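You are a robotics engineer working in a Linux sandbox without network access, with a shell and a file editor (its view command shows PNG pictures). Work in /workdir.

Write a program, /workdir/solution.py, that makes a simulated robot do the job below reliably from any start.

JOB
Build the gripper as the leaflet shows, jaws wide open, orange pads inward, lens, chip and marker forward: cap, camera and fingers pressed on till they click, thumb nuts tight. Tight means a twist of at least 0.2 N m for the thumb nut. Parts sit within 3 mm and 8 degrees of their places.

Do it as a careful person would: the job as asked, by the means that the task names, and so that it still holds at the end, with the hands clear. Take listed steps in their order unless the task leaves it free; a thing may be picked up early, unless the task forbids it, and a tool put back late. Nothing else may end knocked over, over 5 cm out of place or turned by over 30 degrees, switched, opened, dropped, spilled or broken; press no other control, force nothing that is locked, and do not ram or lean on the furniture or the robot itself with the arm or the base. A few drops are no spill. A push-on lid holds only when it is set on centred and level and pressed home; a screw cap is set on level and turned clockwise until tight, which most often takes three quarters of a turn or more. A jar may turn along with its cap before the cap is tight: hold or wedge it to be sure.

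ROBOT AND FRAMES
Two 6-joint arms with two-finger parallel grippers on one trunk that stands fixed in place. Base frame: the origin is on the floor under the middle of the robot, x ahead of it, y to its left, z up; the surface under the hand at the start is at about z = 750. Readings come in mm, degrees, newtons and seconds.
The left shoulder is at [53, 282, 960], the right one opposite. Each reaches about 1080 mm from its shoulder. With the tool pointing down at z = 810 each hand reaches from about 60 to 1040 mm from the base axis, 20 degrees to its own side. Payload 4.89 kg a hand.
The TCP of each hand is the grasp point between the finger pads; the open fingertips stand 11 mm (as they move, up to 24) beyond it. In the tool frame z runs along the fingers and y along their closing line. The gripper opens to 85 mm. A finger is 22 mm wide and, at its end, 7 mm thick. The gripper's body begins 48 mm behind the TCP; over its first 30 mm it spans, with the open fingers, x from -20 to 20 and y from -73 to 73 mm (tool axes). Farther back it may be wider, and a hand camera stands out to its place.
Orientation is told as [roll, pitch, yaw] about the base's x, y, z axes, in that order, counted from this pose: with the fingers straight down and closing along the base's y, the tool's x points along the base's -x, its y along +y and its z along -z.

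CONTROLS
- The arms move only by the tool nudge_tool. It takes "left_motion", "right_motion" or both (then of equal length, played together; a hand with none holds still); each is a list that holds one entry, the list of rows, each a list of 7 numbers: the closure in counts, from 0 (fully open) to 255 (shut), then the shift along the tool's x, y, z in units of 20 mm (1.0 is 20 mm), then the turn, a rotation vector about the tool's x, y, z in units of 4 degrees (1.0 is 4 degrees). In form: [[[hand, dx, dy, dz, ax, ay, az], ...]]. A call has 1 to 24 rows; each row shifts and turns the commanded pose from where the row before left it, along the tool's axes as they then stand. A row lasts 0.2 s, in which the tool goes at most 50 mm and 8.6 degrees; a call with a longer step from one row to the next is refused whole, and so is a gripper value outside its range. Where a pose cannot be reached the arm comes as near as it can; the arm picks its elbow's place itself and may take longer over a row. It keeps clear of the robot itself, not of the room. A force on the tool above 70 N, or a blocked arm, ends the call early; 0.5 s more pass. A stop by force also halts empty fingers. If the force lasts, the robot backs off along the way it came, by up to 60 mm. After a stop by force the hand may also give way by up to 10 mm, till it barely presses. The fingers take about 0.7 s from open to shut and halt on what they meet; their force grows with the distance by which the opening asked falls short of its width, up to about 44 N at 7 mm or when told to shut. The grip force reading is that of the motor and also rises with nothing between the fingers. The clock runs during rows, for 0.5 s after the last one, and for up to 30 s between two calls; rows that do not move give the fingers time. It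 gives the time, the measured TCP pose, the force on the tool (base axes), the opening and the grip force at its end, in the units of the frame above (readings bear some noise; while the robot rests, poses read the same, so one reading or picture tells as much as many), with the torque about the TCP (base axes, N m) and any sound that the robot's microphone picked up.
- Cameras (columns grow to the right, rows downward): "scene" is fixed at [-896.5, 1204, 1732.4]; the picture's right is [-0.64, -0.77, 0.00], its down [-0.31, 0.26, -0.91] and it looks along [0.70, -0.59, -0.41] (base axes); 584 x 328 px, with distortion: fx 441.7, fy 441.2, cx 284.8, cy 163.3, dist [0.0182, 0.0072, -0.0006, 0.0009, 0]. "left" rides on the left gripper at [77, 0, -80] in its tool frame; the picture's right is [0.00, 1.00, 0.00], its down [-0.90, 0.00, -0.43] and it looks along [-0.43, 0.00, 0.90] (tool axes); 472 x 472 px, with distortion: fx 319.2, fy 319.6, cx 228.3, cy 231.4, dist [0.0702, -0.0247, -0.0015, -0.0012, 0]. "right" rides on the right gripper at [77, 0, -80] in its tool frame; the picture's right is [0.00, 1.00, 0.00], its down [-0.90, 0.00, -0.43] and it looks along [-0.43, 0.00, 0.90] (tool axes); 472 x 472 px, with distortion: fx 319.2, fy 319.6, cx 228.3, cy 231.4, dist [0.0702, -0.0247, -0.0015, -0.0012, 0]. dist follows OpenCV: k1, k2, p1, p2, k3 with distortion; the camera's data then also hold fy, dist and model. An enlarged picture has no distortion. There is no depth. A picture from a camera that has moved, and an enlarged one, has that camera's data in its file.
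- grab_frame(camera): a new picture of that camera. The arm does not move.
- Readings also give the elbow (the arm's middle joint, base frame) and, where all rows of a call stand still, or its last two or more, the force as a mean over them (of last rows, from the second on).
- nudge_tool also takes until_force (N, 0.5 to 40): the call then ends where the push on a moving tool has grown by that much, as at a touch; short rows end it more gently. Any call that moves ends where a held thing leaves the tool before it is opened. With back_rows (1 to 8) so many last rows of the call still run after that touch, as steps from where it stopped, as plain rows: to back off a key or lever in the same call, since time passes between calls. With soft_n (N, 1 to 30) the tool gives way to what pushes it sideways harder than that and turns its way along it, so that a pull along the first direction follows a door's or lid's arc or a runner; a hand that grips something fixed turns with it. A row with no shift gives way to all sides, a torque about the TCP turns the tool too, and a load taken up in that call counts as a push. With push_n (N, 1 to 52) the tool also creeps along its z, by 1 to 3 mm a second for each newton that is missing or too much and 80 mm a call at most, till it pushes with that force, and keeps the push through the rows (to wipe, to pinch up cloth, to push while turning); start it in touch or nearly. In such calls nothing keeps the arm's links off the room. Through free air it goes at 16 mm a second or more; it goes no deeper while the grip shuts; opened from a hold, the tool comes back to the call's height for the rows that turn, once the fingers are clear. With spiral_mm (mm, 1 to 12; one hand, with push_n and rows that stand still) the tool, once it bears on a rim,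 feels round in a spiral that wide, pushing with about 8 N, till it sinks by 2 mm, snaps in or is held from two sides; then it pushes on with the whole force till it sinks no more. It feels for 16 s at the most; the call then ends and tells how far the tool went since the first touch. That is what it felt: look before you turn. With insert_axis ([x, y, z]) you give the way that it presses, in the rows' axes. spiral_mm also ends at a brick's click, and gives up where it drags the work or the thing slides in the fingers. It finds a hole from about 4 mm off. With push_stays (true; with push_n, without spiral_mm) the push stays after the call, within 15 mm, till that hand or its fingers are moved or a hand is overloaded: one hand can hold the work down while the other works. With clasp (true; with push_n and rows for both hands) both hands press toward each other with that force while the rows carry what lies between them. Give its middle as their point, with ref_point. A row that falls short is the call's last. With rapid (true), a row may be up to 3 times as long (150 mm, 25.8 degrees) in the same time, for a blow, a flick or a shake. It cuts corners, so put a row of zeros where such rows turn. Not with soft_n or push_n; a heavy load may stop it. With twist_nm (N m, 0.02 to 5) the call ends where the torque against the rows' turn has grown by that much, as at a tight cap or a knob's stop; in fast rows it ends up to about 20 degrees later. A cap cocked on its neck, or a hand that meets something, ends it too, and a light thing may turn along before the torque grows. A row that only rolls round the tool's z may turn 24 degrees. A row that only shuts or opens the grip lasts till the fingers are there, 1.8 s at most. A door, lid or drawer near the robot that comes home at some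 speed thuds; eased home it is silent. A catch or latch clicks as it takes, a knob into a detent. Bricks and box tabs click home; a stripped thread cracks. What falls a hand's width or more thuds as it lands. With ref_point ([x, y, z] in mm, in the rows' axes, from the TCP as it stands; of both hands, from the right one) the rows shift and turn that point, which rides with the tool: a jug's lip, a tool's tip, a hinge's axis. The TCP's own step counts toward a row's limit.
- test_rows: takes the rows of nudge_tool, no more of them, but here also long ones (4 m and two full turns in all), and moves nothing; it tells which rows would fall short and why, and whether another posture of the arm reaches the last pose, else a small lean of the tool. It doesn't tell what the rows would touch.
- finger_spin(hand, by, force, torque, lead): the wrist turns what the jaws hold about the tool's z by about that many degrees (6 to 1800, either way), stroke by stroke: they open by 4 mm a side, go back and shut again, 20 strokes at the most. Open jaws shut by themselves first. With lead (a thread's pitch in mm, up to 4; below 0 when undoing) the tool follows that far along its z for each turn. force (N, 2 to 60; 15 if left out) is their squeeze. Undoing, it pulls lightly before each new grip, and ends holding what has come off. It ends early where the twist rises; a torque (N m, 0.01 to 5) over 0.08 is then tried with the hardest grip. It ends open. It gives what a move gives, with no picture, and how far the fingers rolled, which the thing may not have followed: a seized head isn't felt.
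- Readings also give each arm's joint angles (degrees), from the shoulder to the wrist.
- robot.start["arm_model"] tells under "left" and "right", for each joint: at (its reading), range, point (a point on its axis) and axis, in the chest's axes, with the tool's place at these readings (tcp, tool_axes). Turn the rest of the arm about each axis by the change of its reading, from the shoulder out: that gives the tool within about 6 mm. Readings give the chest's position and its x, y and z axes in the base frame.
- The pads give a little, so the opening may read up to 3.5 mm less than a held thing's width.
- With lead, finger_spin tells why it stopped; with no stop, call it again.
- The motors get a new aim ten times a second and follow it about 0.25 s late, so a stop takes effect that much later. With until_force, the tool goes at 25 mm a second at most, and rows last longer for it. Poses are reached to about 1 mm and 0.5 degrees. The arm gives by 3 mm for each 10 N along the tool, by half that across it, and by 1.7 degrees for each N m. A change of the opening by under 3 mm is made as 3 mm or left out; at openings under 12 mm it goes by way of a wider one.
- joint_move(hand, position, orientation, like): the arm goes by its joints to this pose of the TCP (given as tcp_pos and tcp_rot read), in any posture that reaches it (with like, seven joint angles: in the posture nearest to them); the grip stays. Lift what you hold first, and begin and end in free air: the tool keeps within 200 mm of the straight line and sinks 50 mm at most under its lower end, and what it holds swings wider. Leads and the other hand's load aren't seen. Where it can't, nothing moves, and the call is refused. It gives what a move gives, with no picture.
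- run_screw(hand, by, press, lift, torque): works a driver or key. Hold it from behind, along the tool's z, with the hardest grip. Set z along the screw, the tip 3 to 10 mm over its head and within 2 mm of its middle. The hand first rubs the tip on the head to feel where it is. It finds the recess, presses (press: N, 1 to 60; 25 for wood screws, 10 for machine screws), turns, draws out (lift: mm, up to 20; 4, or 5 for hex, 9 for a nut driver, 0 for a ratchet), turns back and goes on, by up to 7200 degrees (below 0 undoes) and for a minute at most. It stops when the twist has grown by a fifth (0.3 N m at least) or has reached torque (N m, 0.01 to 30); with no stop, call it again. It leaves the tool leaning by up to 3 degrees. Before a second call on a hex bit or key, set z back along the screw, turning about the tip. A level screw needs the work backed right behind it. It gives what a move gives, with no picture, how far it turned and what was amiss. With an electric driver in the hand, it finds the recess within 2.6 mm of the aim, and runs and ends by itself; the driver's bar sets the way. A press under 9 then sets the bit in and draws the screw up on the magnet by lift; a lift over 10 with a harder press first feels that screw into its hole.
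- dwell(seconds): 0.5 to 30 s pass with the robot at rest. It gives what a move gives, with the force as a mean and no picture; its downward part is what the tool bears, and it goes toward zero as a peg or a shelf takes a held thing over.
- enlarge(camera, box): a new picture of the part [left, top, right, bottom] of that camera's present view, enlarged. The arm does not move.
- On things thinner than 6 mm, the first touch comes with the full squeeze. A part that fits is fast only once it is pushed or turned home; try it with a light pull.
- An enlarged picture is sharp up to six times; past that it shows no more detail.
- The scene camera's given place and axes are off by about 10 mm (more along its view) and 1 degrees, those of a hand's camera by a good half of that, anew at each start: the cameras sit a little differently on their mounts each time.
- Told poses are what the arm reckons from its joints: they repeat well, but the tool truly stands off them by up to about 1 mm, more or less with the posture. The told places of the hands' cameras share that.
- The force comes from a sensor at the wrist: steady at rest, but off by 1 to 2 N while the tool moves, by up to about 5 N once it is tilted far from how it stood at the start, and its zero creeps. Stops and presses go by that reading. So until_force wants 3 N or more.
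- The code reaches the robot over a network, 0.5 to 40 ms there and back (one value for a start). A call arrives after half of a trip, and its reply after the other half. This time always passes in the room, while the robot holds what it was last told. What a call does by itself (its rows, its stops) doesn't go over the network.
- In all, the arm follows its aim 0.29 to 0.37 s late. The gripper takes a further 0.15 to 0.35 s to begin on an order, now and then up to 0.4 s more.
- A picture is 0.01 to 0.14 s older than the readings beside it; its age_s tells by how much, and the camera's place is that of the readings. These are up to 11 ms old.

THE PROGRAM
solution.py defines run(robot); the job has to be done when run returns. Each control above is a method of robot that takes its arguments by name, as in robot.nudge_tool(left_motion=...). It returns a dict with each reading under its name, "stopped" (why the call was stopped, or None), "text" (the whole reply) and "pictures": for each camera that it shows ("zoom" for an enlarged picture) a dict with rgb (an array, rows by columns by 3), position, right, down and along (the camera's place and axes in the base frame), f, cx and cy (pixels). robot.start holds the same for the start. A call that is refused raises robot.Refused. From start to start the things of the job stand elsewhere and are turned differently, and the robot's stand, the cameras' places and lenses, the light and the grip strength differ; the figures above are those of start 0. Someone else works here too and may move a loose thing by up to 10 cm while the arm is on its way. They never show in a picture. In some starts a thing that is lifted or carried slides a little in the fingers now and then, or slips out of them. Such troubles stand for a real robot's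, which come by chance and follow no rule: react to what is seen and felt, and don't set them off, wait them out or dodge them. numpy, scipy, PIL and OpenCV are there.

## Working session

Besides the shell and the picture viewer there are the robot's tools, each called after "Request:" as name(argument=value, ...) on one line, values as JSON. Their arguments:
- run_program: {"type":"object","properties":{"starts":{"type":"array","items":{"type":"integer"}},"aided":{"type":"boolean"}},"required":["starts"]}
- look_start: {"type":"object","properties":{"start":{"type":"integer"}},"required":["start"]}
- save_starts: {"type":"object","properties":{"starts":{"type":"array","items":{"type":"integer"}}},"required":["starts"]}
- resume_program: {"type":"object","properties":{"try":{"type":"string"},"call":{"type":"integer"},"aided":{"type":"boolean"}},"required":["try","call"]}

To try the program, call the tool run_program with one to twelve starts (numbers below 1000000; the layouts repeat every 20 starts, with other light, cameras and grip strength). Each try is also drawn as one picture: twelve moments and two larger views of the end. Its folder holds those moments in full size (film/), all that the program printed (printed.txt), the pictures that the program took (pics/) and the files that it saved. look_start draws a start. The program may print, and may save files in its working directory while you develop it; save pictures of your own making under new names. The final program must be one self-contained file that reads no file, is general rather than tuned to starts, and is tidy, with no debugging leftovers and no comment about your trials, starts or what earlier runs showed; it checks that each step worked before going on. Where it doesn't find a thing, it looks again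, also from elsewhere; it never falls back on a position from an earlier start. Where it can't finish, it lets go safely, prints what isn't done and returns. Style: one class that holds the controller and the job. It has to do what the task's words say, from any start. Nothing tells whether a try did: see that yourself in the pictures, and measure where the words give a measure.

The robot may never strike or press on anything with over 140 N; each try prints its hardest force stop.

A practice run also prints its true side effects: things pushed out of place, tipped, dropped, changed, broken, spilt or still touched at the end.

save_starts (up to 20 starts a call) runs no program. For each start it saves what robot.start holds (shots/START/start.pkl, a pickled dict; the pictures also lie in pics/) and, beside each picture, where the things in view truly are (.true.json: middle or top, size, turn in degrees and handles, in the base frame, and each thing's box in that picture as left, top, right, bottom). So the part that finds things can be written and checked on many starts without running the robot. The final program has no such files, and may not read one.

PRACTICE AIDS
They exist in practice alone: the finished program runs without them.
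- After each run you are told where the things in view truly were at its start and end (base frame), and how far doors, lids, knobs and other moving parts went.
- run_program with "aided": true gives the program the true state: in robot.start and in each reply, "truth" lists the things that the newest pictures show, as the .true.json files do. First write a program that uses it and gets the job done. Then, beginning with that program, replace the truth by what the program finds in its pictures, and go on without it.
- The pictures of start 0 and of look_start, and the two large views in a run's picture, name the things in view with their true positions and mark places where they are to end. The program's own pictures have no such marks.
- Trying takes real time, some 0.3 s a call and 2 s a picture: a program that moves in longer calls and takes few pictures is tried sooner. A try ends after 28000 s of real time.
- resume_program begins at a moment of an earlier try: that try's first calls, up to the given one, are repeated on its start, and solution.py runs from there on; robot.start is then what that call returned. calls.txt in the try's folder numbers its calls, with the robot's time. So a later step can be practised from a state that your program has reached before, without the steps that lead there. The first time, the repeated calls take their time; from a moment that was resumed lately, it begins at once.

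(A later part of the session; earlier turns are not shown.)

```bash
cd /workdir && cat src/a_geom.py src/b_parts.py
```

```text
"""Builds the rack-and-pinion gripper of the leaflet with two arms.

Every part has a small solid model. The hand cameras find the parts by fitting the
models' edges and colours to their pictures, and the same models serve to choose
grasps, to keep the hands clear of the room and to check each finished step.
Lengths are in mm and angles in degrees; poses are 4 x 4 matrices.
"""
from collections import Counter
from functools import lru_cache
from itertools import combinations, product
from types import SimpleNamespace as Record

import cv2
import numpy as np
from scipy.optimize import least_squares
from scipy.spatial import ConvexHull, cKDTree
from scipy.spatial.transform import Rotation

UP = np.array([0.0, 0.0, 1.0])


# ------------------------------------------------------------------ poses

def pose(position=(0, 0, 0), turn=None):
    out = np.eye(4)
    out[:3, 3] = position
    if turn is not None:
        out[:3, :3] = turn
    return out


def unit(v):
    v = np.asarray(v, float)
    return v / (np.linalg.norm(v, axis=-1, keepdims=True) + 1e-12)


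def dot(a, b):
    return np.sum(a * b, axis=-1)


def turned(axis, degrees):
    """The pose that turns about an axis: 'x', 'y', 'z' or a vector."""
    x, y, z = np.eye(3)['xyz'.index(axis)] if isinstance(axis, str) else unit(axis)
    cross, angle = np.array([[0, -z, y], [z, 0, -x], [-y, x, 0]]), np.radians(degrees)
    return pose(turn=np.eye(3) + np.sin(angle) * cross + (1 - np.cos(angle)) * cross @ cross)


def aligning(start, end):
    """The least turn that takes one direction to another."""
    start, end = unit(start), unit(end)
    axis = np.cross(start, end)
    if np.linalg.norm(axis) < 1e-6:
        axis = np.cross(start, np.roll(start, 1) + [0.0, 0.0, 1e-9])
    return turned(axis, angle(start, end))


def angle(a, b):
    return np.degrees(np.arccos(np.clip(dot(unit(a), unit(b)), -1, 1)))


def inverse(t):
    return pose(-t[:3, :3].T @ t[:3, 3], t[:3, :3].T)


def apply(t, points):
    return np.asarray(points, float) @ t[:3, :3].T + t[:3, 3]


def rotvec(t):
    return Rotation.from_matrix(t[:3, :3]).as_rotvec()


def nudged(t, step, about=None):
    """A pose after a shift and a turn (radians) in the outer axes, about a point."""
    about = t[:3, 3] if about is None else about
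    turn = turned(step[3:], np.degrees(np.linalg.norm(step[3:])))
    return pose(about + step[:3]) @ turn @ pose(-about) @ t


def change(start, end, point=(0, 0, 0)):
    """The step of nudged() from one pose to another, for a point that rides with them."""
    return np.r_[apply(end, point) - apply(start, point), rotvec(end @ inverse(start))]


def gap(start, end, point=(0, 0, 0)):
    """How far two poses lie apart, in mm and in degrees."""
    step = change(start, end, point)
    return np.linalg.norm(step[:3]), np.degrees(np.linalg.norm(step[3:]))


def lifted(t, height):
    return pose(UP * height) @ t


# ------------------------------------------------------------------ shapes

def solid(corners, colour=None, bevel=0.0):
    """A convex piece of a shape."""
    corners = np.asarray(corners, float)
    hull = ConvexHull(corners)
    _, first, face = np.unique(np.round(hull.equations, 5) + 0.0, axis=0, return_index=True, return_inverse=True)
    normals = hull.equations[:, :3]
    edges = [(*corners[np.delete(hull.simplices[i], k)], normals[i], normals[j])
             for i, neighbours in enumerate(hull.neighbors) for k, j in enumerate(neighbours)
             if i < j and face.flat[i] != face.flat[j]]
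    return Record(corners=corners, colour=colour, bevel=bevel, planes=hull.equations[first],
                  triangles=corners[hull.simplices], normals=normals, edges=edges)


def prism(outline, z0, z1, colour=None, bevel=0.0, at=np.eye(4)):
    return solid(apply(at, [(x, y, z) for x, y in outline for z in (z0, z1)]), colour, bevel)


def box(x0, x1, y0, y1, z0, z1, colour=None, bevel=0.0, at=np.eye(4)):
    return prism([(x0, y0), (x1, y0), (x1, y1), (x0, y1)], z0, z1, colour, bevel, at)


def ring(radius, sides):
    angles = np.arange(sides) * 2 * np.pi / sides
    return radius * np.c_[np.cos(angles), np.sin(angles)]


def rod(radius, z0, z1, colour=None, bevel=0.0, at=np.eye(4)):
    return prism(ring(radius, 36 if radius > 5 else 20), z0, z1, colour, bevel, at)


def peg(radius, z0, z1, colour, at=np.eye(4)):
    """A rod with a tapered end."""
    levels = (radius, z0), (radius, z1 - 1.3), (radius - 1.1, z1)
    return solid(apply(at, [(*p, z) for r, z in levels for p in ring(r, 20)]), colour)


def shape(solids, holes=(), spacing=1.0):
    """A rigid thing, made of solids less holes, with points along its edges and on its faces."""
    pieces = list(solids) + list(holes)
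    corners = np.vstack([piece.corners for piece in solids])
    middle = (corners.min(0) + corners.max(0)) / 2
    form = Record(pieces=pieces, count=len(solids), planes=np.vstack([piece.planes for piece in pieces]),
                  starts=np.cumsum([0] + [len(piece.planes) for piece in pieces[:-1]]), spacing=spacing,
                  corners=corners, middle=middle, radius=np.linalg.norm(corners - middle, axis=1).max())
    form.edges = edge_points(form)
    form.faces = face_points(form)
    return form


def middle_of(thing):
    """The middle of a thing: a record with a shape (form) and its place."""
    return apply(thing.place, thing.form.middle)


def depths(form, points):
    return np.maximum.reduceat(points @ form.planes[:, :3].T + form.planes[:, 3], form.starts, axis=1)


def distance(form, points):
    """At least how far the points lie outside a shape's solids (negative: inside)."""
    return depths(form, points)[:, :form.count].min(1)


def owner(form, points):
    """The number of the last solid that holds each point, or -1."""
    inside = depths(form, points) < 0
    last = (inside[:, :form.count] * np.arange(1, form.count + 1)).max(1) - 1
    return np.where(inside[:, form.count:].any(1), -1, last)


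def edge_points(form):
    """Points on the creases of a shape and on the seams between its colours."""
    rows = []
    for number, piece in enumerate(form.pieces):
        for a, b, n1, n2 in piece.edges:
            count = max(1, round(np.linalg.norm(b - a) / form.spacing))
            rest = np.r_[unit(b - a), n1, n2, piece.bevel, number >= form.count]
            rows.append(np.c_[a + np.outer((np.arange(count) + 0.5) / count, b - a), np.tile(rest, (count, 1))])
    point, tangent, n1, n2, bevel, hole = np.split(np.vstack(rows), [3, 6, 9, 12, 13], axis=1)
    cosine = dot(n1, n2)[:, None]
    off1, off2 = unit(n1 - cosine * n2), unit(n2 - cosine * n1)
    around = np.array([owner(form, point + 0.04 * (i * off1 + j * off2)) for j in (-1, 1) for i in (-1, 1)]).T
    filled = around >= 0
    count = filled.sum(1)
    colours = np.unique([str(piece.colour) for piece in form.pieces], return_inverse=True)[1][around]
    seam = (count == 2) & (np.where(filled, colours, -1).max(1) != np.where(filled, colours, 99).min(1))
    on_first = filled[:, 0] & filled[:, 2] | filled[:, 1] & filled[:, 3]
    flat = np.where(on_first[:, None], n1, n2) * np.where(filled[:, :1], 1, -1)
    odd = np.where(count == 1, filled.argmax(1), filled.argmin(1))
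    sense = np.where(count == 1, 1, -1)
    n1 = np.where(seam[:, None], flat, n1 * (sense * np.where(odd % 2 == 0, 1, -1))[:, None])
    n2 = np.where(seam[:, None], flat, n2 * (sense * np.where(odd < 2, 1, -1))[:, None])
    smooth = (cosine[:, 0] > 0.94) & ~seam
    keep = np.flatnonzero(np.where(smooth, (count == 1) & (hole[:, 0] == 0), (count % 2 == 1) | seam))
    keep = keep[np.sort(np.unique(np.round(point[keep] / (0.3 * form.spacing)), axis=0, return_index=True)[1])]
    return Record(point=point[keep], tangent=tangent[keep], n1=n1[keep], n2=n2[keep], convex=count[keep] == 1,
                  smooth=smooth[keep], bevel=(bevel[:, 0] * ((count == 1) & ~smooth))[keep])


def face_points(form):
    """Points spread over the outside of a shape, with their normals and colours."""
    triangles = np.vstack([piece.triangles for piece in form.pieces[:form.count]])
    normals = np.vstack([piece.normals for piece in form.pieces[:form.count]])
    sides = triangles[:, 1:] - triangles[:, :1]
    areas = np.cumsum(np.linalg.norm(np.cross(sides[:, 0], sides[:, 1]), axis=1)) / 2
    index = np.arange(int(areas[-1] / (2 * form.spacing) ** 2))
    which = np.searchsorted(areas, (index + 0.5) * areas[-1] / len(index))
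    shares = np.outer(index, [0.7548777, 0.5698403]) % 1
    shares = np.where(shares.sum(1, keepdims=True) > 1, 1 - shares, shares)
    point, normal = triangles[which, 0] + np.einsum('nk,nki->ni', shares, sides[which]), normals[which]
    inner = owner(form, point - 0.02 * normal)
    keep = (inner >= 0) & (owner(form, point + 0.02 * normal) < 0)
    colour = np.array([str(piece.colour) for piece in form.pieces])[inner[keep]]
    return Record(point=point[keep], normal=normal[keep], colour=colour)


def hides(form, points, eye):
    """Which of the points a shape hides from the eye, all in its own frame."""
    height = points @ form.planes[:, :3].T + form.planes[:, 3]
    rate = form.planes[:, :3] @ eye + form.planes[:, 3] - height
    crossing = -height / np.where(np.abs(rate) < 1e-9, 1e-9, rate)
    enter = np.maximum.reduceat(np.where(rate <= -1e-9, crossing, 0), form.starts, axis=1).clip(0)
    leave = np.minimum.reduceat(np.where(rate > -1e-9, crossing, 1), form.starts, axis=1).clip(max=1)
    n = form.count
    hit = leave[:, :n] > enter[:, :n] + 1e-4
    for k in range(n, len(form.pieces)):
        hit &= (enter[:, k, None] > enter[:, :n] + 1e-3) | (leave[:, k, None] < leave[:, :n] - 1e-3)
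    return hit.any(1)


def thinned(index, limit):
    return index if len(index) <= limit else index[np.linspace(0, len(index) - 1, limit).astype(int)]


def edges_from(form, eye, limit):
    """The edge points that the eye sees, the way across each, and how much it is rounded off."""
    edges = form.edges
    ray = unit(eye - edges.point)
    face1, face2 = dot(ray, edges.n1), dot(ray, edges.n2)
    outline = edges.convex & (face1 * face2 <= 0)
    index = thinned(np.flatnonzero(outline | (~edges.smooth & (np.minimum(face1, face2) > 0))), limit)
    outward = unit(edges.n1[index] + edges.n2[index])
    seen = ~hides(form, edges.point[index] + 0.1 * outward, eye)
    index, outward = index[seen], outward[seen]
    across = unit(np.cross(edges.tangent[index], ray[index]))
    across *= np.where(dot(across, outward) < 0, -1, 1)[:, None]
    bevel = edges.bevel[index, None]
    axis = edges.point[index] - bevel * outward / dot(outward, edges.n1[index])[:, None]
    points = axis + bevel * np.where(outline[index, None], across, outward)
    return points, across, np.where(outline[index], 0.05, 0.1 + 0.4 * bevel[:, 0])


def faces_from(form, eye, limit):
    """The face points that the eye sees, and their colours."""
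    faces = form.faces
    index = thinned(np.flatnonzero(dot(unit(eye - faces.point), faces.normal) > 0.3), limit)
    index = index[~hides(form, faces.point[index] + 0.1 * faces.normal[index], eye)]
    return faces.point[index], faces.colour[index]


# ------------------------------------------------------------------ the parts
# Each stands on its own origin with z up, as it does in the finished gripper.
# The body's x runs along the racks and its front, with the card holders, faces -y.

HALVES = np.eye(4), turned('z', 180)


def body_shape():
    solids = [rod(68, 0, 14, 'steel'), box(-85, 85, -52, 52, 14, 22, 'grey', 0.4),
              box(-10.6, 10.6, 52, 73.6, 24, 46, 'black', 0.4)]
    for half, side in product(HALVES, (1, -1)):
        solids += [box(21.7, 45, 13.2 * side, 21.7 * side, 22, 46, 'grey', 0.4, half),
                   box(26.3, 85, 29.4 * side, 52 * side, 46, 59, 'grey', 0.4, half),
                   peg(2.5, 59, 66, 'steel', half @ pose((45, 37 * side, 0)))]
    for half in HALVES:
        solids += [box(-85, 85, 21.7, 52, 22, 46, 'grey', 0.4, half), box(45, 85, -21.7, 21.7, 22, 46, 'grey', 0.4, half),
                   box(76, 85, -29.4, 29.4, 46, 59, 'grey', 0.4, half), box(50, 76, -12.4, -9.7, 46, 50, 'grey', 0.4, half),
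                   peg(3, 46, 78, 'steel', half @ pose((0, 37, 0)))]
    for holder in pose((-45, 0, 0)), pose((45, 0, 0)):
        solids.append(box(-24.8, 24.8, -60.9, -52, 14, 21.5, 'black', 0.4, holder))
        for side in 1, -1:
            solids += [box(20.75 * side, 24.8 * side, -60.9, -52, 21.5, 46, 'black', 0.4, holder),
                       box(16.8 * side, 20.75 * side, -60.9, -57.8, 21.5, 46, 'black', 0.4, holder)]
    return shape(solids, [box(-6.45, 6.45, 56.55, 69.45, 27, 46)], 1.5)


def motor_shape():
    outline = [(i * a, j * b) for i, j in product((1, -1), repeat=2) for a, b in ((21, 17.6), (17.6, 21))]
    return shape([prism(outline, 0, 5, 'steel', 0.3), prism(outline, 5, 19, 'black'), prism(outline, 19, 24, 'steel', 0.3),
                  box(-4, 4, -4, 4, 24, 36.5, 'steel', 0.3), peg(3, 36.5, 45, 'steel')])


def roller_shape():
    return shape([rod(7.85, 0, 12.3, 'steel', 0.3)], [rod(3.6, 0, 12.3)], 0.7)


def pinion_shape():
    tooth = [(10, -1.57), (14.6, -1.57), (17.3, -0.5), (17.3, 0.5), (14.6, 1.57), (10, 1.57)]
    teeth = [prism(tooth, 0, 12, 'gold', 0, turned('z', 30 * k)) for k in range(12)]
    return shape([rod(11.6, 0, 12, 'gold')] + teeth, [box(-4.6, 4.6, -4.6, 4.6, 0, 12)])


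def rack_shape():
    tooth = [(-2.7, 18.4), (2.7, 18.4), (0.67, 12.8), (-0.67, 12.8)]
    teeth = [prism(tooth, 0, 12, 'beige', 0, pose((7.854 * k - 74.77, 0, 0))) for k in range(8)]
    return shape([box(-77, 12, 18.4, 28.3, 0, 12, 'beige', 0.4), box(-12, 12, -9, 18.4, 0, 12, 'beige', 0.4),
                  box(-6, 6, -6, 6, 12, 32, 'beige', 1.0)] + teeth)


def cover_shape():
    holes = [rod(radius, 0, 9.8, at=pose((x, 0, 0))) for radius, x in ((3.3, -45), (3.9, 0), (3.3, 45))]
    return shape([box(-60, 60, -14, 14, 0, 9.8, 'black', 0.3)], holes)


def cap_shape():
    return shape([rod(10.5, 0, 7, 'red', 0.3), rod(10.5, 7, 14, 'red', 1.5)], [rod(3.4, 0, 8)], 0.7)


def nut_shape():
    return shape([rod(13.3, 5, 15, 'gold'), rod(9, 0, 5, 'gold')], [rod(3.3, 0, 15)], 0.7)


def camera_shape():
    lens = rod(7, 10, 18, 'black', 0.3, pose((0, 0, 75), turned('x', 90)[:3, :3]))
    return shape([box(-6, 6, -6, 6, 0, 62, 'black', 0.4), box(-17, 17, -10, 10, 62, 88, 'white', 2.2), lens])


def plate(colour):
    outline = [(-17.5, 0), (17.5, 0), (20, 2.5), (20, 54), (-20, 54), (-20, 2.5)]
    return prism(outline, -2, 2, colour, 0.3, turned('x', 90))


def tile_shape():
    return shape([plate('yellow'), box(-16, 16, -2.1, -2, 19, 51, 'white'), box(-12.5, 12.5, -2.2, -2.1, 22.5, 47.5, 'black')])


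def card_shape():
    return shape([plate('green'), box(-8, 8, -4.5, -2, 25, 41, 'black'), box(-12, 2, -5, -2, 13, 19, 'steel')])


def finger_shape():
    outline = [(-11, 21.4), (11, 21.4), (11, 26.8), (1, 52), (-17, 52), (-17, 44)]
    return shape([box(-11, 11, -11, 11, 0, 21.4, 'blue', 0.8), prism(outline, -11, 11, 'blue', 0.8, turned('x', 90)),
                  box(-12, -4, -7, 7, 52, 72, 'blue', 1.0)], [box(-6.5, 6.5, -6.5, 6.5, 0, 21)])


def tip_shape():
    return shape([box(-8.5, 8.5, -11.4, 11.4, 0, 21, 'black', 0.6), box(-8.5, 8.5, -11.2, 11.2, 21, 31, 'black', 2),
                  box(-11, -8.5, -10.6, 10.6, 1.5, 32, 'orange', 0.3), box(-8.5, -3, -10.6, 10.6, 31, 32, 'orange', 0.3)],
                 [box(-4.5, 4.5, -7.5, 7.5, 0, 20)], 0.7)


def stand_shape():
    return shape([box(-10.6, 10.6, -10.6, 10.6, 0, 22, 'black', 0.4)], [box(-6.5, 6.5, -6.5, 6.5, 0, 22)])


def mat_shape():
    return shape([box(-120, 120, -120, 120, 0, 8, 'mat')], spacing=4)


@lru_cache(None)
def jaw_shape():
    """One finger of the robot, from the middle of its pad's end; the pad faces -y."""
    knuckle = [(0, -37.5), (14, -36), (31, -45), (31, -64), (0, -64)]
    return shape([box(-11, 11, 0, 7, -37.5, 0, 'pad', 0.5), box(-7.5, 7.5, 7, 13.5, -37.5, -5, 'black'),
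                  solid([(x, y, z) for x in (-15, 15) for y, z in knuckle], 'black')])


@lru_cache(None)
def palm_shape():
    """The rest of the hand, with its camera and the wrist, in the tool frame."""
    links = [solid(apply(half, [(x, y, z) for x in (-15, 15) for y, z in ((28, -22), (28, -48), (66, -48))])) for half in HALVES]
    return shape(links + [box(-20, 20, -73, 73, -90, -48), box(-64, 0, -22, 22, -130, -76), rod(42, -330, -78),
                          box(0, 100, -22, 22, -125, -66)], spacing=6)


def turns(count, flips=False):
    """The poses that leave a part looking the same: turns about z, and maybe the same upside down."""
    return [turned('z', 360 * k / count) @ turned('x', flip) for k in range(count) for flip in ((0, 180) if flips else (0,))]


def leaning(*angles):
    return [(np.sin(a), 0, np.cos(a)) for a in np.radians(angles)]


SIDES = [(1, 0, 0), (-1, 0, 0), (0, 1, 0), (0, -1, 0)]


def across(*bearings):
    return [(np.cos(a), np.sin(a), 0) for a in np.radians(bearings)]


@lru_cache(None)
def kind(name):
    """A kind of thing: its shape, its symmetries, and which of its ways may point up when it lies about."""
    build, symmetries, rests = {
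        'body': (body_shape, turns(1), leaning(0)),
        'mat': (mat_shape, turns(4), leaning(0)),
        'stand': (stand_shape, turns(4), leaning(0)),
        'motor': (motor_shape, turns(4), leaning(0, 90, 145)),
        'roller': (roller_shape, turns(24, True), leaning(0, 40, 90)),
        'pinion': (pinion_shape, turns(4, True), leaning(0, 30)),
        'rack': (rack_shape, turns(1), leaning(0) + [(0, -1, 0), (0.3, 0.3, -1), (0, 1, 0)]),
        'cover': (cover_shape, turns(2, True), leaning(0) + [(0, 1, 0)]),
        'cap': (cap_shape, turns(24), leaning(0, 25, 45, 90, 140, 180)),
        'nut': (nut_shape, turns(24), leaning(0, 25, 45, 90, 140, 180)),
        'camera': (camera_shape, turns(1), SIDES[:2] + [(0, 1, 0.25), (0, -1, 0.07)] + leaning(0)),
        'tile': (tile_shape, turns(1), leaning(0) + SIDES[2:]),
        'card': (card_shape, turns(1), leaning(0) + SIDES[2:]),
        'finger': (finger_shape, turns(1), SIDES[2:] + [(1, 0, 0.2), (-1, 0, 0.3)] + leaning(0)),
        'tip': (tip_shape, turns(1), leaning(0, 180, 45, -45) + SIDES + [(0, 1, 1), (0, -1, 1)]),
    }[name]
    form = build()
    centre = pose(UP * form.middle[2])
    return Record(form=form, symmetries=[centre @ turn @ inverse(centre) for turn in symmetries], rests=unit(rests),
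                  usual=4 if name in ('camera', 'finger') else 1, round=len(symmetries) >= 24, fixed=name in ('body', 'mat'))


# Where a part can be held, the best way first: the point between the pads, their closing line and the width.
HOLDS = {
    'motor': [((0, 0, 16), (0, 1, 0), 42)],
    'roller': [((0, 0, 6.15), (0, 1, 0), 15.7), ((0, 0, 6.15), UP, 12.3)],
    'pinion': [((0, 0, 6), line, 33.7) for line in across(15, 45, 75)],
    'rack': [((0, 0, 22), (0, 1, 0), 12), ((0, 0, 22), (1, 0, 0), 12), ((0, 4, 6), (1, 0, 0), 24), ((0, 9.65, 6), (0, 1, 0), 37.3)],
    'cover': [((x, 0, 4.9), (0, 1, 0), 28) for x in (0, 20)] + [((20, 0, 4.9), UP, 9.8)],
    'cap': [((0, 0, 7), (0, 1, 0), 21), ((0, 0, 7), UP, 14)],
    'nut': [((0, 0, 10), (0, 1, 0), 26.6), ((0, 0, 7.5), UP, 15)],
    'camera': [((0, 0, 76), (1, 0, 0), 34), ((0, -4, 76), (0, 1, 0), 28), ((0, 0, 45), (1, 0, 0), 12), ((0, 0, 45), (0, 1, 0), 12)],
    'tile': [((0, 0, 50), (0, 1, 0), 4), ((0, 0, 44), (1, 0, 0), 40)],
    'card': [((0, 0, 50), (0, 1, 0), 4), ((0, 0, 44), (1, 0, 0), 40)],
    'finger': [((-5, 0, 42), (0, 1, 0), 22), ((-8, 0, 62), (1, 0, 0), 8), ((0, 0, 13), (1, 0, 0), 22)],
    'tip': [((0, 0, 18), (0, 1, 0), 22.8), ((-1.25, 0, 18), (1, 0, 0), 19.5)]}


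def step(label, name, carrier, position, entry, yaw=0, click=False, early=0):
    """A part's seat on what carries it; entry is how deep it goes in, early how far above the seat it is let go."""
    return Record(label=label, name=name, carrier=carrier, seat=pose(position) @ turned('z', yaw),
                  entry=entry, click=click, early=early)


STEPS = [
    step('motor', 'motor', 'body', (0, 0, 22), 24),
    step('front roller', 'roller', 'body', (0, -37, 46), 32),
    step('rear roller', 'roller', 'body', (0, 37, 46), 32),
    step('pinion', 'pinion', 'motor', (0, 0, 24), 21),
    step('front rack', 'rack', 'body', (-62.83, 0, 46), 13, yaw=180),
    step('rear rack', 'rack', 'body', (62.83, 0, 46), 13),
    step('front cover', 'cover', 'body', (0, -37, 59), 19),
    step('rear cover', 'cover', 'body', (0, 37, 59), 19),
    step('cap', 'cap', 'motor', (0, 0, 36.5), 8.5, click=True),
    step('front nut', 'nut', 'body', (0, -37, 68.8), 9.2),
    step('rear nut', 'nut', 'body', (0, 37, 68.8), 9.2),
    step('marker tile', 'tile', 'body', (-45, -54.9, 21.5), 24.5, early=5),
    step('driver card', 'card', 'body', (45, -54.9, 21.5), 24.5, early=5),
    step('camera', 'camera', 'body', (0, 63, 27), 19, click=True),
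    step('left finger', 'finger', 'front rack', (0, 0, 12), 20, click=True),
    step('right finger', 'finger', 'rear rack', (0, 0, 12), 20, click=True),
    step('left fingertip', 'tip', 'left finger', (-8, 0, 52), 20),
    step('right fingertip', 'tip', 'right finger', (-8, 0, 52), 20)]

# The camera cannot stand by itself, so it is set upright in its stand on the mat.
PARKING = step('camera in its stand', 'camera', 'stand', (0, 0, 0), 22)
```

```bash
cd /workdir && cat src/c_vision.py src/c_vision2.py
```

```text
# ------------------------------------------------------------------ pictures

MOUNT = pose((77, 0, -80), np.array([[0, 1, 0], [-0.9026, 0, -0.4305], [-0.4305, 0, 0.9026]]).T)


def picture(data, mount=MOUNT, shift=(0, 0, 0), white=None):
    """A hand camera's picture without distortion.

    mount is the camera's true pose on the hand, shift the error of the arm's told place
    and white the table's colour in this camera.
    """
    rgb, f, centre = data['rgb'], data['f'], np.array([data['cx'], data['cy']])
    if 'dist' in data:
        lens, ideal = (np.array([[f, 0, centre[0]], [0, fy, centre[1]], [0, 0, 1]]) for fy in (data['fy'], f))
        maps = cv2.initUndistortRectifyMap(lens, np.array(data['dist']), None, ideal, rgb.shape[1::-1], cv2.CV_32F)
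        rgb = cv2.remap(rgb, *maps, cv2.INTER_CUBIC, borderMode=cv2.BORDER_REPLICATE)
    u, _, vt = np.linalg.svd(np.array([data['right'], data['down'], data['along']]).T)
    tool = pose(np.add(data['position'], shift), u @ vt) @ inverse(MOUNT)
    return Record(rgb=rgb, f=f, centre=centre, size=np.array(rgb.shape[1::-1]), tool=tool, pose=tool @ mount, hiders=[],
                  white=white, soft=cv2.GaussianBlur(rgb, (0, 0), 1.0),
                  tone=cv2.GaussianBlur(np.log(rgb.astype(np.float32) + 30), (0, 0), 0.8))


def project(view, points):
    local = (points - view.pose[:3, 3]) @ view.pose[:3, :3]
    return view.centre + view.f * local[..., :2] / np.maximum(local[..., 2:], 1)


def on_level(view, pixels, z):
    """The points at a height that lie behind the pixels."""
    flat = (np.asarray(pixels, float) - view.centre) / view.f
    rays = np.concatenate([flat, np.ones_like(flat[..., :1])], axis=-1) @ view.pose[:3, :3].T
    return view.pose[:3, 3] + rays * (z - view.pose[2, 3]) / rays[..., 2:]


def shows(view, pixels, margin=3):
    return np.all((pixels >= margin) & (pixels <= view.size - 1 - margin), axis=-1)


def sample(image, pixels):
    pixels = pixels.astype(np.float32)
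    return cv2.remap(image, pixels[..., 0], pixels[..., 1], cv2.INTER_LINEAR, borderMode=cv2.BORDER_REPLICATE)


def in_sight(view, points, hiders):
    """Which points are in the picture and behind none of the hiders."""
    eye, keep = view.pose[:3, 3], shows(view, project(view, points))
    ray = unit(eye - points)
    for other in list(hiders) + view.hiders:
        towards = middle_of(other) - points
        near = keep & (np.linalg.norm(towards - ray * dot(towards, ray).clip(0)[:, None], axis=1) < other.form.radius)
        if near.any():
            back = inverse(other.place)
            keep[near] = ~hides(other.form, apply(back, points[near] + 0.5 * ray[near]), apply(back, eye))
    return keep


def edge_steps(view, form, place, reach, hiders, limit):
    """A shape's edges in a picture, each with the steps in tone within reach (mm) of it."""
    points, across, blur = edges_from(form, apply(inverse(place), view.pose[:3, 3]), limit)
    keep = in_sight(view, apply(place, points), hiders)
    if keep.sum() < 8:
        return None
    points, world = points[keep], apply(place, points[keep])
    pixels = project(view, world)
    normals = unit(project(view, world + 0.1 * across[keep] @ place[:3, :3].T) - pixels)
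    scale = view.f / apply(inverse(view.pose), world)[:, 2]
    half = int(np.ceil(max(reach * np.median(scale), 2))) + 2
    along = np.arange(-half, half + 1)
    line = pixels[:, None] + along[None, :, None] * normals[:, None]
    profile = sum(sample(view.tone, line + k * normals[:, None, ::-1] * [1, -1]) for k in (-1.3, 0, 1.3)) / 3
    slope = np.linalg.norm(profile[:, 2:] - profile[:, :-2], axis=2) / 2
    before, here, after = slope[:, :-2], slope[:, 1:-1], slope[:, 2:]
    peaks = np.where((here > before) & (here >= after) & shows(view, line[:, 2:-2], 1), here, 0)
    best = np.argsort(-peaks, axis=1)[:, :4]
    fraction = 0.5 * (before - after) / np.minimum(before - 2 * here + after, -1e-9)
    strength = np.take_along_axis(peaks, best, 1)
    return Record(view=view, points=points, pixels=pixels, normals=normals, scale=scale, strength=strength,
                  steps=along[2:-2][best] + np.take_along_axis(fraction, best, 1).clip(-0.5, 0.5),
                  clear=strength ** 2 / (strength ** 2 + 0.025 ** 2), blur=np.hypot(0.5 / scale, blur[keep]),
                  ways=np.c_[normals, -dot(normals, pixels - view.centre) / view.f] @ view.pose[:3, :3].T)


def matches(edges, world, width):
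    """Misfits (mm) of the edge points, moved to world, to their likeliest steps, and how good these are."""
    moved = dot(project(edges.view, world) - edges.pixels, edges.normals)
    misfit = (edges.steps - moved[:, None]) / edges.scale[:, None]
    fitness = edges.clear * np.exp(-0.5 * misfit ** 2 / (width ** 2 + edges.blur[:, None] ** 2))
    best = np.arange(len(misfit)), (fitness * edges.strength ** 0.3).argmax(1)
    return misfit[best], fitness[best]


def slid(view, form, place, reach):
    """The place, shifted by up to reach (mm), where a shape's edges lie best on those of a picture."""
    edges = edge_steps(view, form, place, 0, (), 600)
    if edges is None:
        return place
    across, along = np.linspace(-reach, reach, 31), np.linspace(-reach, reach, 9)
    shifts = np.array(list(product(across, across, along))) @ view.pose[:3, :3].T
    pixels = project(view, apply(place, edges.points) + shifts[:, None])
    tone = cv2.GaussianBlur(view.tone.mean(2), (0, 0), 1.0)
    slope = sum(sample(cv2.Sobel(tone, cv2.CV_32F, 1 - k, k) / 8, pixels) * edges.normals[:, k] for k in (0, 1))
    return pose(shifts[np.sum(shows(view, pixels) * slope ** 2 / (slope ** 2 + 0.015 ** 2), axis=1).argmax()]) @ place


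def refine(views, form, place, widths, hiders=(), trust=(30, 30), play=0.2, limit=400, frame=np.eye(4)):
    """Fits a shape's edges to pictures, in rounds that allow the given misfits (mm).

    trust is how far the first place may be off (mm and degrees, or six such along the
    axes of frame), play how far each camera's place may be. The score runs from 0 to 1.
    """
    spread = np.repeat(trust, 6 // len(trust)) * np.repeat([1, np.pi / 180], 3)
    axes = np.kron(np.eye(2), frame[:3, :3])
    prior = np.diag(np.full(6 + 3 * len(views), play ** -2.0))
    prior[:6, :6] = axes @ np.diag(spread ** -2.0) @ axes.T
    first, shifts, found = place, np.zeros((len(views), 3)), []
    for width in widths:
        found = [(i, edge_steps(view, form, place, 2 * width + 0.7, hiders, limit)) for i, view in enumerate(views)]
        found = [(i, edges) for i, edges in found if edges]
        for _ in range(3):
            middle = apply(place, form.middle)
            normal, pull = prior.copy(), -prior @ np.r_[change(first, place, form.middle), shifts.ravel()]
            for i, edges in found:
                world = apply(place, edges.points)
                misfit, fitness = matches(edges, world + shifts[i], width)
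                weight = 25 / len(world) * fitness / (width ** 2 + edges.blur ** 2)
                slopes = np.c_[edges.ways, np.cross(world - middle, edges.ways), edges.ways]
                index = np.r_[0:6, 6 + 3 * i:9 + 3 * i]
                normal[np.ix_(index, index)] += slopes.T @ (slopes * weight[:, None])
                pull[index] += slopes.T @ (weight * misfit)
            step = np.linalg.solve(normal, pull)
            place, shifts = nudged(place, step[:6], middle), shifts + step[6:].reshape(-1, 3)
    fitness = [matches(edges, apply(place, edges.points) + shifts[i], 0.25)[1] for i, edges in found]
    return Record(place=place, score=np.concatenate(fitness).mean() if fitness else 0.0)


def hand_eye(views, fits, place):
    """The camera's pose on the hand, and the pose of a thing that it was fitted to from several sides."""
    seen = [inverse(view.pose) @ fit.place for view, fit in zip(views, fits)]
    weights = np.repeat([1 / 0.4, 1 / np.radians(0.08)], 3)

    def misfits(x):
        mount, thing = nudged(MOUNT, x[:6]), nudged(place, x[6:])
        return np.concatenate([weights * change(thing, view.tool @ mount @ one, 50 * UP) for view, one in zip(views, seen)])

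    best = least_squares(misfits, np.zeros(12), x_scale=np.tile(1 / weights, 2), loss='soft_l1').x
    return nudged(MOUNT, best[:6]), nudged(place, best[6:])


def calibration(views, form, rough):
    """Calibrates a camera on pictures of the body, whose front and back the rough place may confuse."""
    turned_fits = [[refine([view], form, slid(view, form, rough @ half, 30), (3, 2, 1, 0.5, 0.3), play=0.001, limit=800)
                    for view in views] for half in HALVES]
    fits = max(turned_fits, key=lambda fits: sum(fit.score for fit in fits))
    good = sorted(range(len(views)), key=lambda k: -fits[k].score)[:max(3, sum(fit.score > 0.5 for fit in fits))]
    mount, place = hand_eye([views[k] for k in good], [fits[k] for k in good], fits[good[0]].place)
    for widths in (3, 1.5, 0.8, 0.4), (0.8, 0.4, 0.2, 0.15):
        for view in views:
            view.pose = view.tool @ mount
        fits = [refine([view], form, place, widths, play=0.001, limit=1500) for view in views]
        mount, place = hand_eye(views, fits, place)
    return Record(mount=mount, place=place, score=min(refine([view], form, place, (0.2,), trust=(0.3, 0.1)).score for view in views))


# ------------------------------------------------------------------ finding things

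TABLE = 750.0
CELL = 0.75

# A colour: log(R / G) and log(B / G) against the table, how far these vary, and the range of log brightness.
PALETTE = {
    'red': (0.79, -0.02, 0.22, 0.15, -2.0, 0.5), 'orange': (0.58, -0.65, 0.18, 0.2, -2.0, 0.5),
    'gold': (0.1, -0.58, 0.12, 0.2, -1.8, 0.6), 'yellow': (0.14, -0.78, 0.12, 0.25, -1.8, 0.3),
    'green': (-0.44, -0.2, 0.18, 0.12, -2.5, 0.0), 'blue': (-0.4, 0.53, 0.16, 0.15, -2.0, 0.0),
    'black': (-0.06, 0.07, 0.1, 0.1, -4.0, -1.05), 'grey': (-0.07, 0.09, 0.045, 0.045, -1.8, -0.2),
    'steel': (-0.05, 0.05, 0.05, 0.045, -1.0, 0.6), 'beige': (-0.01, -0.07, 0.045, 0.04, -1.3, 0.3),
    'white': (-0.02, -0.01, 0.06, 0.07, -0.9, 0.4), 'mat': (-0.13, 0.1, 0.04, 0.05, -1.05, -0.4),
    'table': (0.0, 0.0, 0.035, 0.035, -0.35, 0.3)}


def table_colour(views):
    """The log colour of the table, which makes up most of what is bright in the pictures."""
    logs = np.log(np.vstack([cv2.blur(view.rgb, (5, 5))[::6, ::6].reshape(-1, 3) for view in views]) + 8.0)
    return np.median(logs[logs.mean(1) > np.percentile(logs.mean(1), 85) - 0.15], axis=0)


def likeness(rgb, white, colour):
    """How well pixels agree with a colour of the palette, from 0 to 1."""
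    red, blue, red_spread, blue_spread, darkest, lightest = PALETTE[colour]
    r, g, b = np.moveaxis(np.log(rgb + np.float32(8)) - white.astype(np.float32), -1, 0)
    light = (r + g + b) / 3
    return np.exp(-0.5 * (((r - g - red) / red_spread) ** 2 + ((b - g - blue) / blue_spread) ** 2
                          + ((light - light.clip(darkest, lightest)) / 0.12) ** 2))


def face_score(views, form, place, hiders=()):
    """How well the pictures show a shape's faces at a place: in their colours and free of other edges."""
    alike, plain = [np.zeros(1)], [np.ones(3)]
    for view in views:
        eye = apply(inverse(place), view.pose[:3, 3])
        points, colours = faces_from(form, eye, 300)
        keep = in_sight(view, apply(place, points), hiders)
        if keep.any():
            pixels, colours = project(view, apply(place, points[keep])), colours[keep]
            rgb = sample(view.soft, pixels[None])[0]
            alike += [likeness(rgb[colours == colour], view.white, colour) for colour in set(colours)]
            scale = view.f / np.linalg.norm(eye - form.middle)
            apart = cKDTree(project(view, apply(place, edges_from(form, eye, 1500)[0]))).query(pixels)[0]
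            around = sample(view.tone, pixels[:, None] + ring(1.0, 4))[apart > 1.8 + 0.9 * scale]
            plain.append(1 / (1 + (np.linalg.norm(around[:, :2] - around[:, 2:], axis=(1, 2)) / 0.14) ** 4))
    return np.sqrt(np.concatenate(alike).mean() * np.concatenate(plain).mean())


def ground_plan(view, middle, half):
    """A picture laid out on a level square, as maps of its edges, by direction, and of its colours."""
    axis = np.arange(-half, half, CELL)
    x, y = np.meshgrid(middle[0] + axis, middle[1] + axis)
    pixels = project(view, np.stack([x, y, np.full_like(x, middle[2])], axis=-1))
    shown = shows(view, pixels)
    tone = cv2.GaussianBlur(sample(view.tone, pixels), (0, 0), 0.7)
    along_x, along_y = (cv2.Sobel(tone, cv2.CV_32F, *order) / 8 for order in ((1, 0), (0, 1)))
    cosine, sine = dot(along_x, along_x) - dot(along_y, along_y), 2 * dot(along_x, along_y)
    power = np.hypot(cosine, sine)
    maps = {k: shown * (cosine * np.cos(k * np.pi / 4) + sine * np.sin(k * np.pi / 4)).clip(0) ** 2 / (power ** 2 + 0.04 ** 4)
            for k in range(8)}
    rgb = sample(view.soft, pixels)
    maps.update({colour: shown * likeness(rgb, view.white, colour) for colour in PALETTE})
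    return Record(view=view, corner=np.array([x[0, 0], y[0, 0], middle[2]]), stacks={},
                  maps={key: np.uint8(255 * layer) for key, layer in maps.items()})


@lru_cache(None)
def templates(name):
    """For each way of lying: the part's edges and colours as seen from above, in all turns."""
    part, out = kind(name), []
    form = part.form
    stride = int(np.clip(round(form.radius / 10), 2, 6))
    for up in part.rests:
        lying = aligning(up, UP)
        eye = form.middle + 300 * up
        (edge, across, _), (face, colours) = edges_from(form, eye, 4000), faces_from(form, eye, 1000)
        centre = np.r_[apply(lying, face).mean(0)[:2], apply(lying, form.corners)[:, 2].min()]
        lying = pose(-centre) @ lying
        key = 'orange' if 'orange' in colours else colours[np.linalg.norm(apply(lying, face)[:, :2], axis=1).argmin()]
        some_edges, some_faces = thinned(np.arange(len(edge)), 64), thinned(np.arange(len(face)), 32)
        period = 360 / sum(angle(same[:3, :3] @ up, up) < 1 for same in part.symmetries)
        count = int(np.ceil(np.radians(period) * form.radius / (1.2 * stride * CELL)))
        poses = [turned('z', period * k / count) @ lying for k in range(count)]
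        points = np.array([apply(turn, np.vstack([edge[some_edges], face[some_faces]])) for turn in poses])
        ways = np.array([across[some_edges] @ turn[:3, :3].T for turn in poses])
        layers = np.c_[np.round(np.arctan2(ways[..., 1], ways[..., 0]) * 8 / np.pi).astype(int) % 8,
                       np.tile([8 + list(PALETTE).index(colour) for colour in colours[some_faces]], (count, 1))]
        out.append(Record(poses=poses, points=points, layers=layers, edges=len(some_edges), key=key, stride=stride))
    return out


def guesses(plan, name, within=np.inf, count=4):
    """Likely places of a kind of part in a ground plan, no farther than so much from its middle, with scores."""
    out, margin = [], 40
    for template in templates(name):
        stride, step = template.stride, template.stride * CELL
        if stride not in plan.stacks:
            spread = np.ones((stride + 1 | 1,) * 2, np.uint8)
            layers = [layer if key in PALETTE else cv2.dilate(layer, spread) for key, layer in plan.maps.items()]
            plan.stacks[stride] = np.pad(np.array(layers)[:, ::stride, ::stride], [(0, 0)] + [(margin, margin)] * 2)
        stack = plan.stacks[stride]
        size = stack.shape[1]
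        near = np.ones((int(14 / step) | 1,) * 2, np.uint8)
        cells = np.argwhere(cv2.dilate(stack[list(plan.maps).index(template.key)], near) > 130)[:, ::-1]
        cells = cells[np.linalg.norm(cells - size / 2, axis=1) * step < within]
        if not len(cells):
            continue
        eye, heights = plan.view.pose[:3, 3], template.points[0, :, 2] + TABLE + 4
        spots = plan.corner[:2] + (cells - margin) * step
        growth = (eye[2] - plan.corner[2]) / (eye[2] - heights)
        parallax = np.round((spots - eye[:2])[:, None] * (growth[:, None] - 1) / step).astype(np.int32)
        starts = ((cells[:, None] + parallax) @ [1, size]).astype(np.int32)
        offsets = np.round(template.points[..., :2] * growth[:, None] / step).astype(int) @ [1, size] + template.layers * size ** 2
        scores = np.zeros((len(offsets), len(cells)))
        for k, offset in enumerate(offsets.astype(np.int32)):
            n = template.edges
            colour = stack.take(starts[:, n:] + offset[n:], mode='clip').mean(1) / 255
            fair = np.flatnonzero(colour > 0.3)
            scores[k, fair] = np.sqrt(colour[fair]) * stack.take(starts[fair, :n] + offset[:n], mode='clip').mean(1) / 255
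        for _ in range(count):
            k, best = np.unravel_index(scores.argmax(), scores.shape)
            if scores[k, best] > 0.2:
                out.append((scores[k, best], pose((*spots[best], TABLE + 4)) @ template.poses[k]))
            alike = np.linalg.norm(template.points[..., :2] - template.points[k, :, :2], axis=2).mean(1) < 0.25 * kind(name).form.radius
            scores[np.ix_(alike, np.linalg.norm(spots - spots[best], axis=1) < 6)] = 0
    return sorted(out, key=lambda guess: -guess[0])



def appraised(views, name, place, widths, hiders=(), mats=None, **options):
    """A part fitted to pictures, with a merit that counts its edges and faces and, given the mats, how it rests."""
    form = kind(name).form
    fit = refine(views, form, place, widths, hiders, **options)
    merit = fit.score * face_score(views, form, fit.place, hiders)
    if mats is not None:
        merit /= 1 + (height_over_floor(apply(fit.place, form.edges.point), mats) / 8) ** 2
        merit *= 1 - 0.15 * (np.argmin(angle(kind(name).rests, fit.place[2, :3])) >= kind(name).usual)
    return Record(name=name, form=form, place=fit.place, merit=merit)


def overlap(a, b):
    """The share of the smaller thing that lies on the other, seen from above."""
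    if np.linalg.norm((middle_of(a) - middle_of(b))[:2]) > a.form.radius + b.form.radius:
        return 0.0
    hulls = [cv2.convexHull(np.float32(apply(thing.place, thing.form.corners)[:, :2])) for thing in (a, b)]
    return cv2.intersectConvexConvex(*hulls)[0] / min(map(cv2.contourArea, hulls))


def nearest(name, place, wanted):
    """Of the poses in which a part looks the same, the one that is nearest to a wanted one."""
    best = max((place @ same for same in kind(name).symmetries), key=lambda other: np.sum(other[:3, :3] * wanted[:3, :3]))
    if kind(name).round:
        best[:3, :3] = aligning(wanted[:3, 2], best[:3, 2])[:3, :3] @ wanted[:3, :3]
    return best


def mismatch(name, place, wanted):
    return gap(nearest(name, place, wanted), wanted, kind(name).form.middle)


def height_over_floor(points, mats):
    """How far the lowest of the points lies above the table or the mat under it."""
    floor = np.full(len(points), TABLE)
    for mat in mats:
        floor[np.abs(apply(inverse(mat.place), points)[:, :2]).max(1) < 120] += 8
    return (points[:, 2] - floor).min()


def rested(form, place, mats):
    return lifted(place, -height_over_floor(apply(place, form.edges.point), mats))


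def sharpest(views, point):
    """The three views, each from another place, that show a point best."""
    best = []
    for view in sorted(views, key=lambda view: np.linalg.norm(view.pose[:3, 3] - point) / view.f):
        if shows(view, project(view, point), 12) and all(gap(view.pose, other.pose)[0] > 10 for other in best):
            best.append(view)
    return best[:3]


def find(name, plans, views, mats=(), within=np.inf, tries=6, hiders=(), widths=(2.5, 1.5, 1, 0.6, 0.4)):
    """The best fits of a kind of part to the views, from guesses in the ground plans."""
    form, fits, tried = kind(name).form, [], []
    trust = (10, 10, 0.5, 0.1, 0.1, 10) if kind(name).fixed else (6, 15)
    for _, place in sorted((guess for plan in plans for guess in guesses(plan, name, within)), key=lambda guess: -guess[0]):
        place = rested(form, place, mats)
        if len(tried) < tries and not any(np.all(np.less(mismatch(name, place, other), (5, 20))) for other in tried):
            tried.append(place)
            near = sharpest(views, apply(place, form.middle))
            fits.append(appraised(near, name, place, widths, hiders, mats, trust=trust, play=0.4, limit=250))
    return sorted(fits, key=lambda fit: -fit.merit)


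def shared_points(a, b):
    """The points above the table that two pictures share, from their features."""
    finder = cv2.SIFT_create()
    (keys_a, looks_a), (keys_b, looks_b) = (finder.detectAndCompute(view.rgb, None) for view in (a, b))
    if min(len(keys_a), len(keys_b)) < 2:
        return np.zeros((0, 3))
    pairs = [best for best, second in cv2.BFMatcher().knnMatch(looks_a, looks_b, k=2) if best.distance < 0.8 * second.distance]
    eye_a, eye_b = a.pose[:3, 3], b.pose[:3, 3]
    ray_a = unit(on_level(a, np.reshape([keys_a[pair.queryIdx].pt for pair in pairs], (-1, 2)), TABLE) - eye_a)
    ray_b = unit(on_level(b, np.reshape([keys_b[pair.trainIdx].pt for pair in pairs], (-1, 2)), TABLE) - eye_b)
    normal = np.cross(ray_a, ray_b)
    met = eye_a + ray_a * (dot(np.cross(eye_b - eye_a, ray_b), normal) / (dot(normal, normal) + 1e-9))[:, None]
    return met[(np.abs(unit(normal) @ (eye_b - eye_a)) < 3) & (np.abs(met[:, 2] - TABLE - 200) < 180)]


def leaflet_board(views):
    """The leaning board with the leaflet, as an obstacle, or None."""
    points = np.vstack([shared_points(a, b) for a, b in zip(views, views[1:])])
    if len(points) < 30:
        return None
    a, b, c = points[np.random.default_rng(0).integers(len(points), size=(3, 500))]
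    normals = unit(np.cross(b - a, c - a))
    on_plane = (np.abs(points @ normals.T - dot(normals, a)) < 4) & (np.abs(normals[:, 0]) > 0.5)
    points = points[on_plane[:, on_plane.sum(0).argmax()]]
    if len(points) < 30:
        return None
    middle = points.mean(0)
    back = np.linalg.svd(points - middle)[2][2]
    back *= np.sign(back[0])
    side = unit(np.cross(UP, back))
    place = pose(middle, np.c_[back, side, np.cross(back, side)])
    local = np.sort(apply(inverse(place), points), axis=0)
    form = shape([box(0, 120, local[1, 1] - 40, local[-2, 1] + 40, -300, local[-2, 2] + 40)], spacing=40)
    return Record(name='leaflet', form=form, place=place)
```

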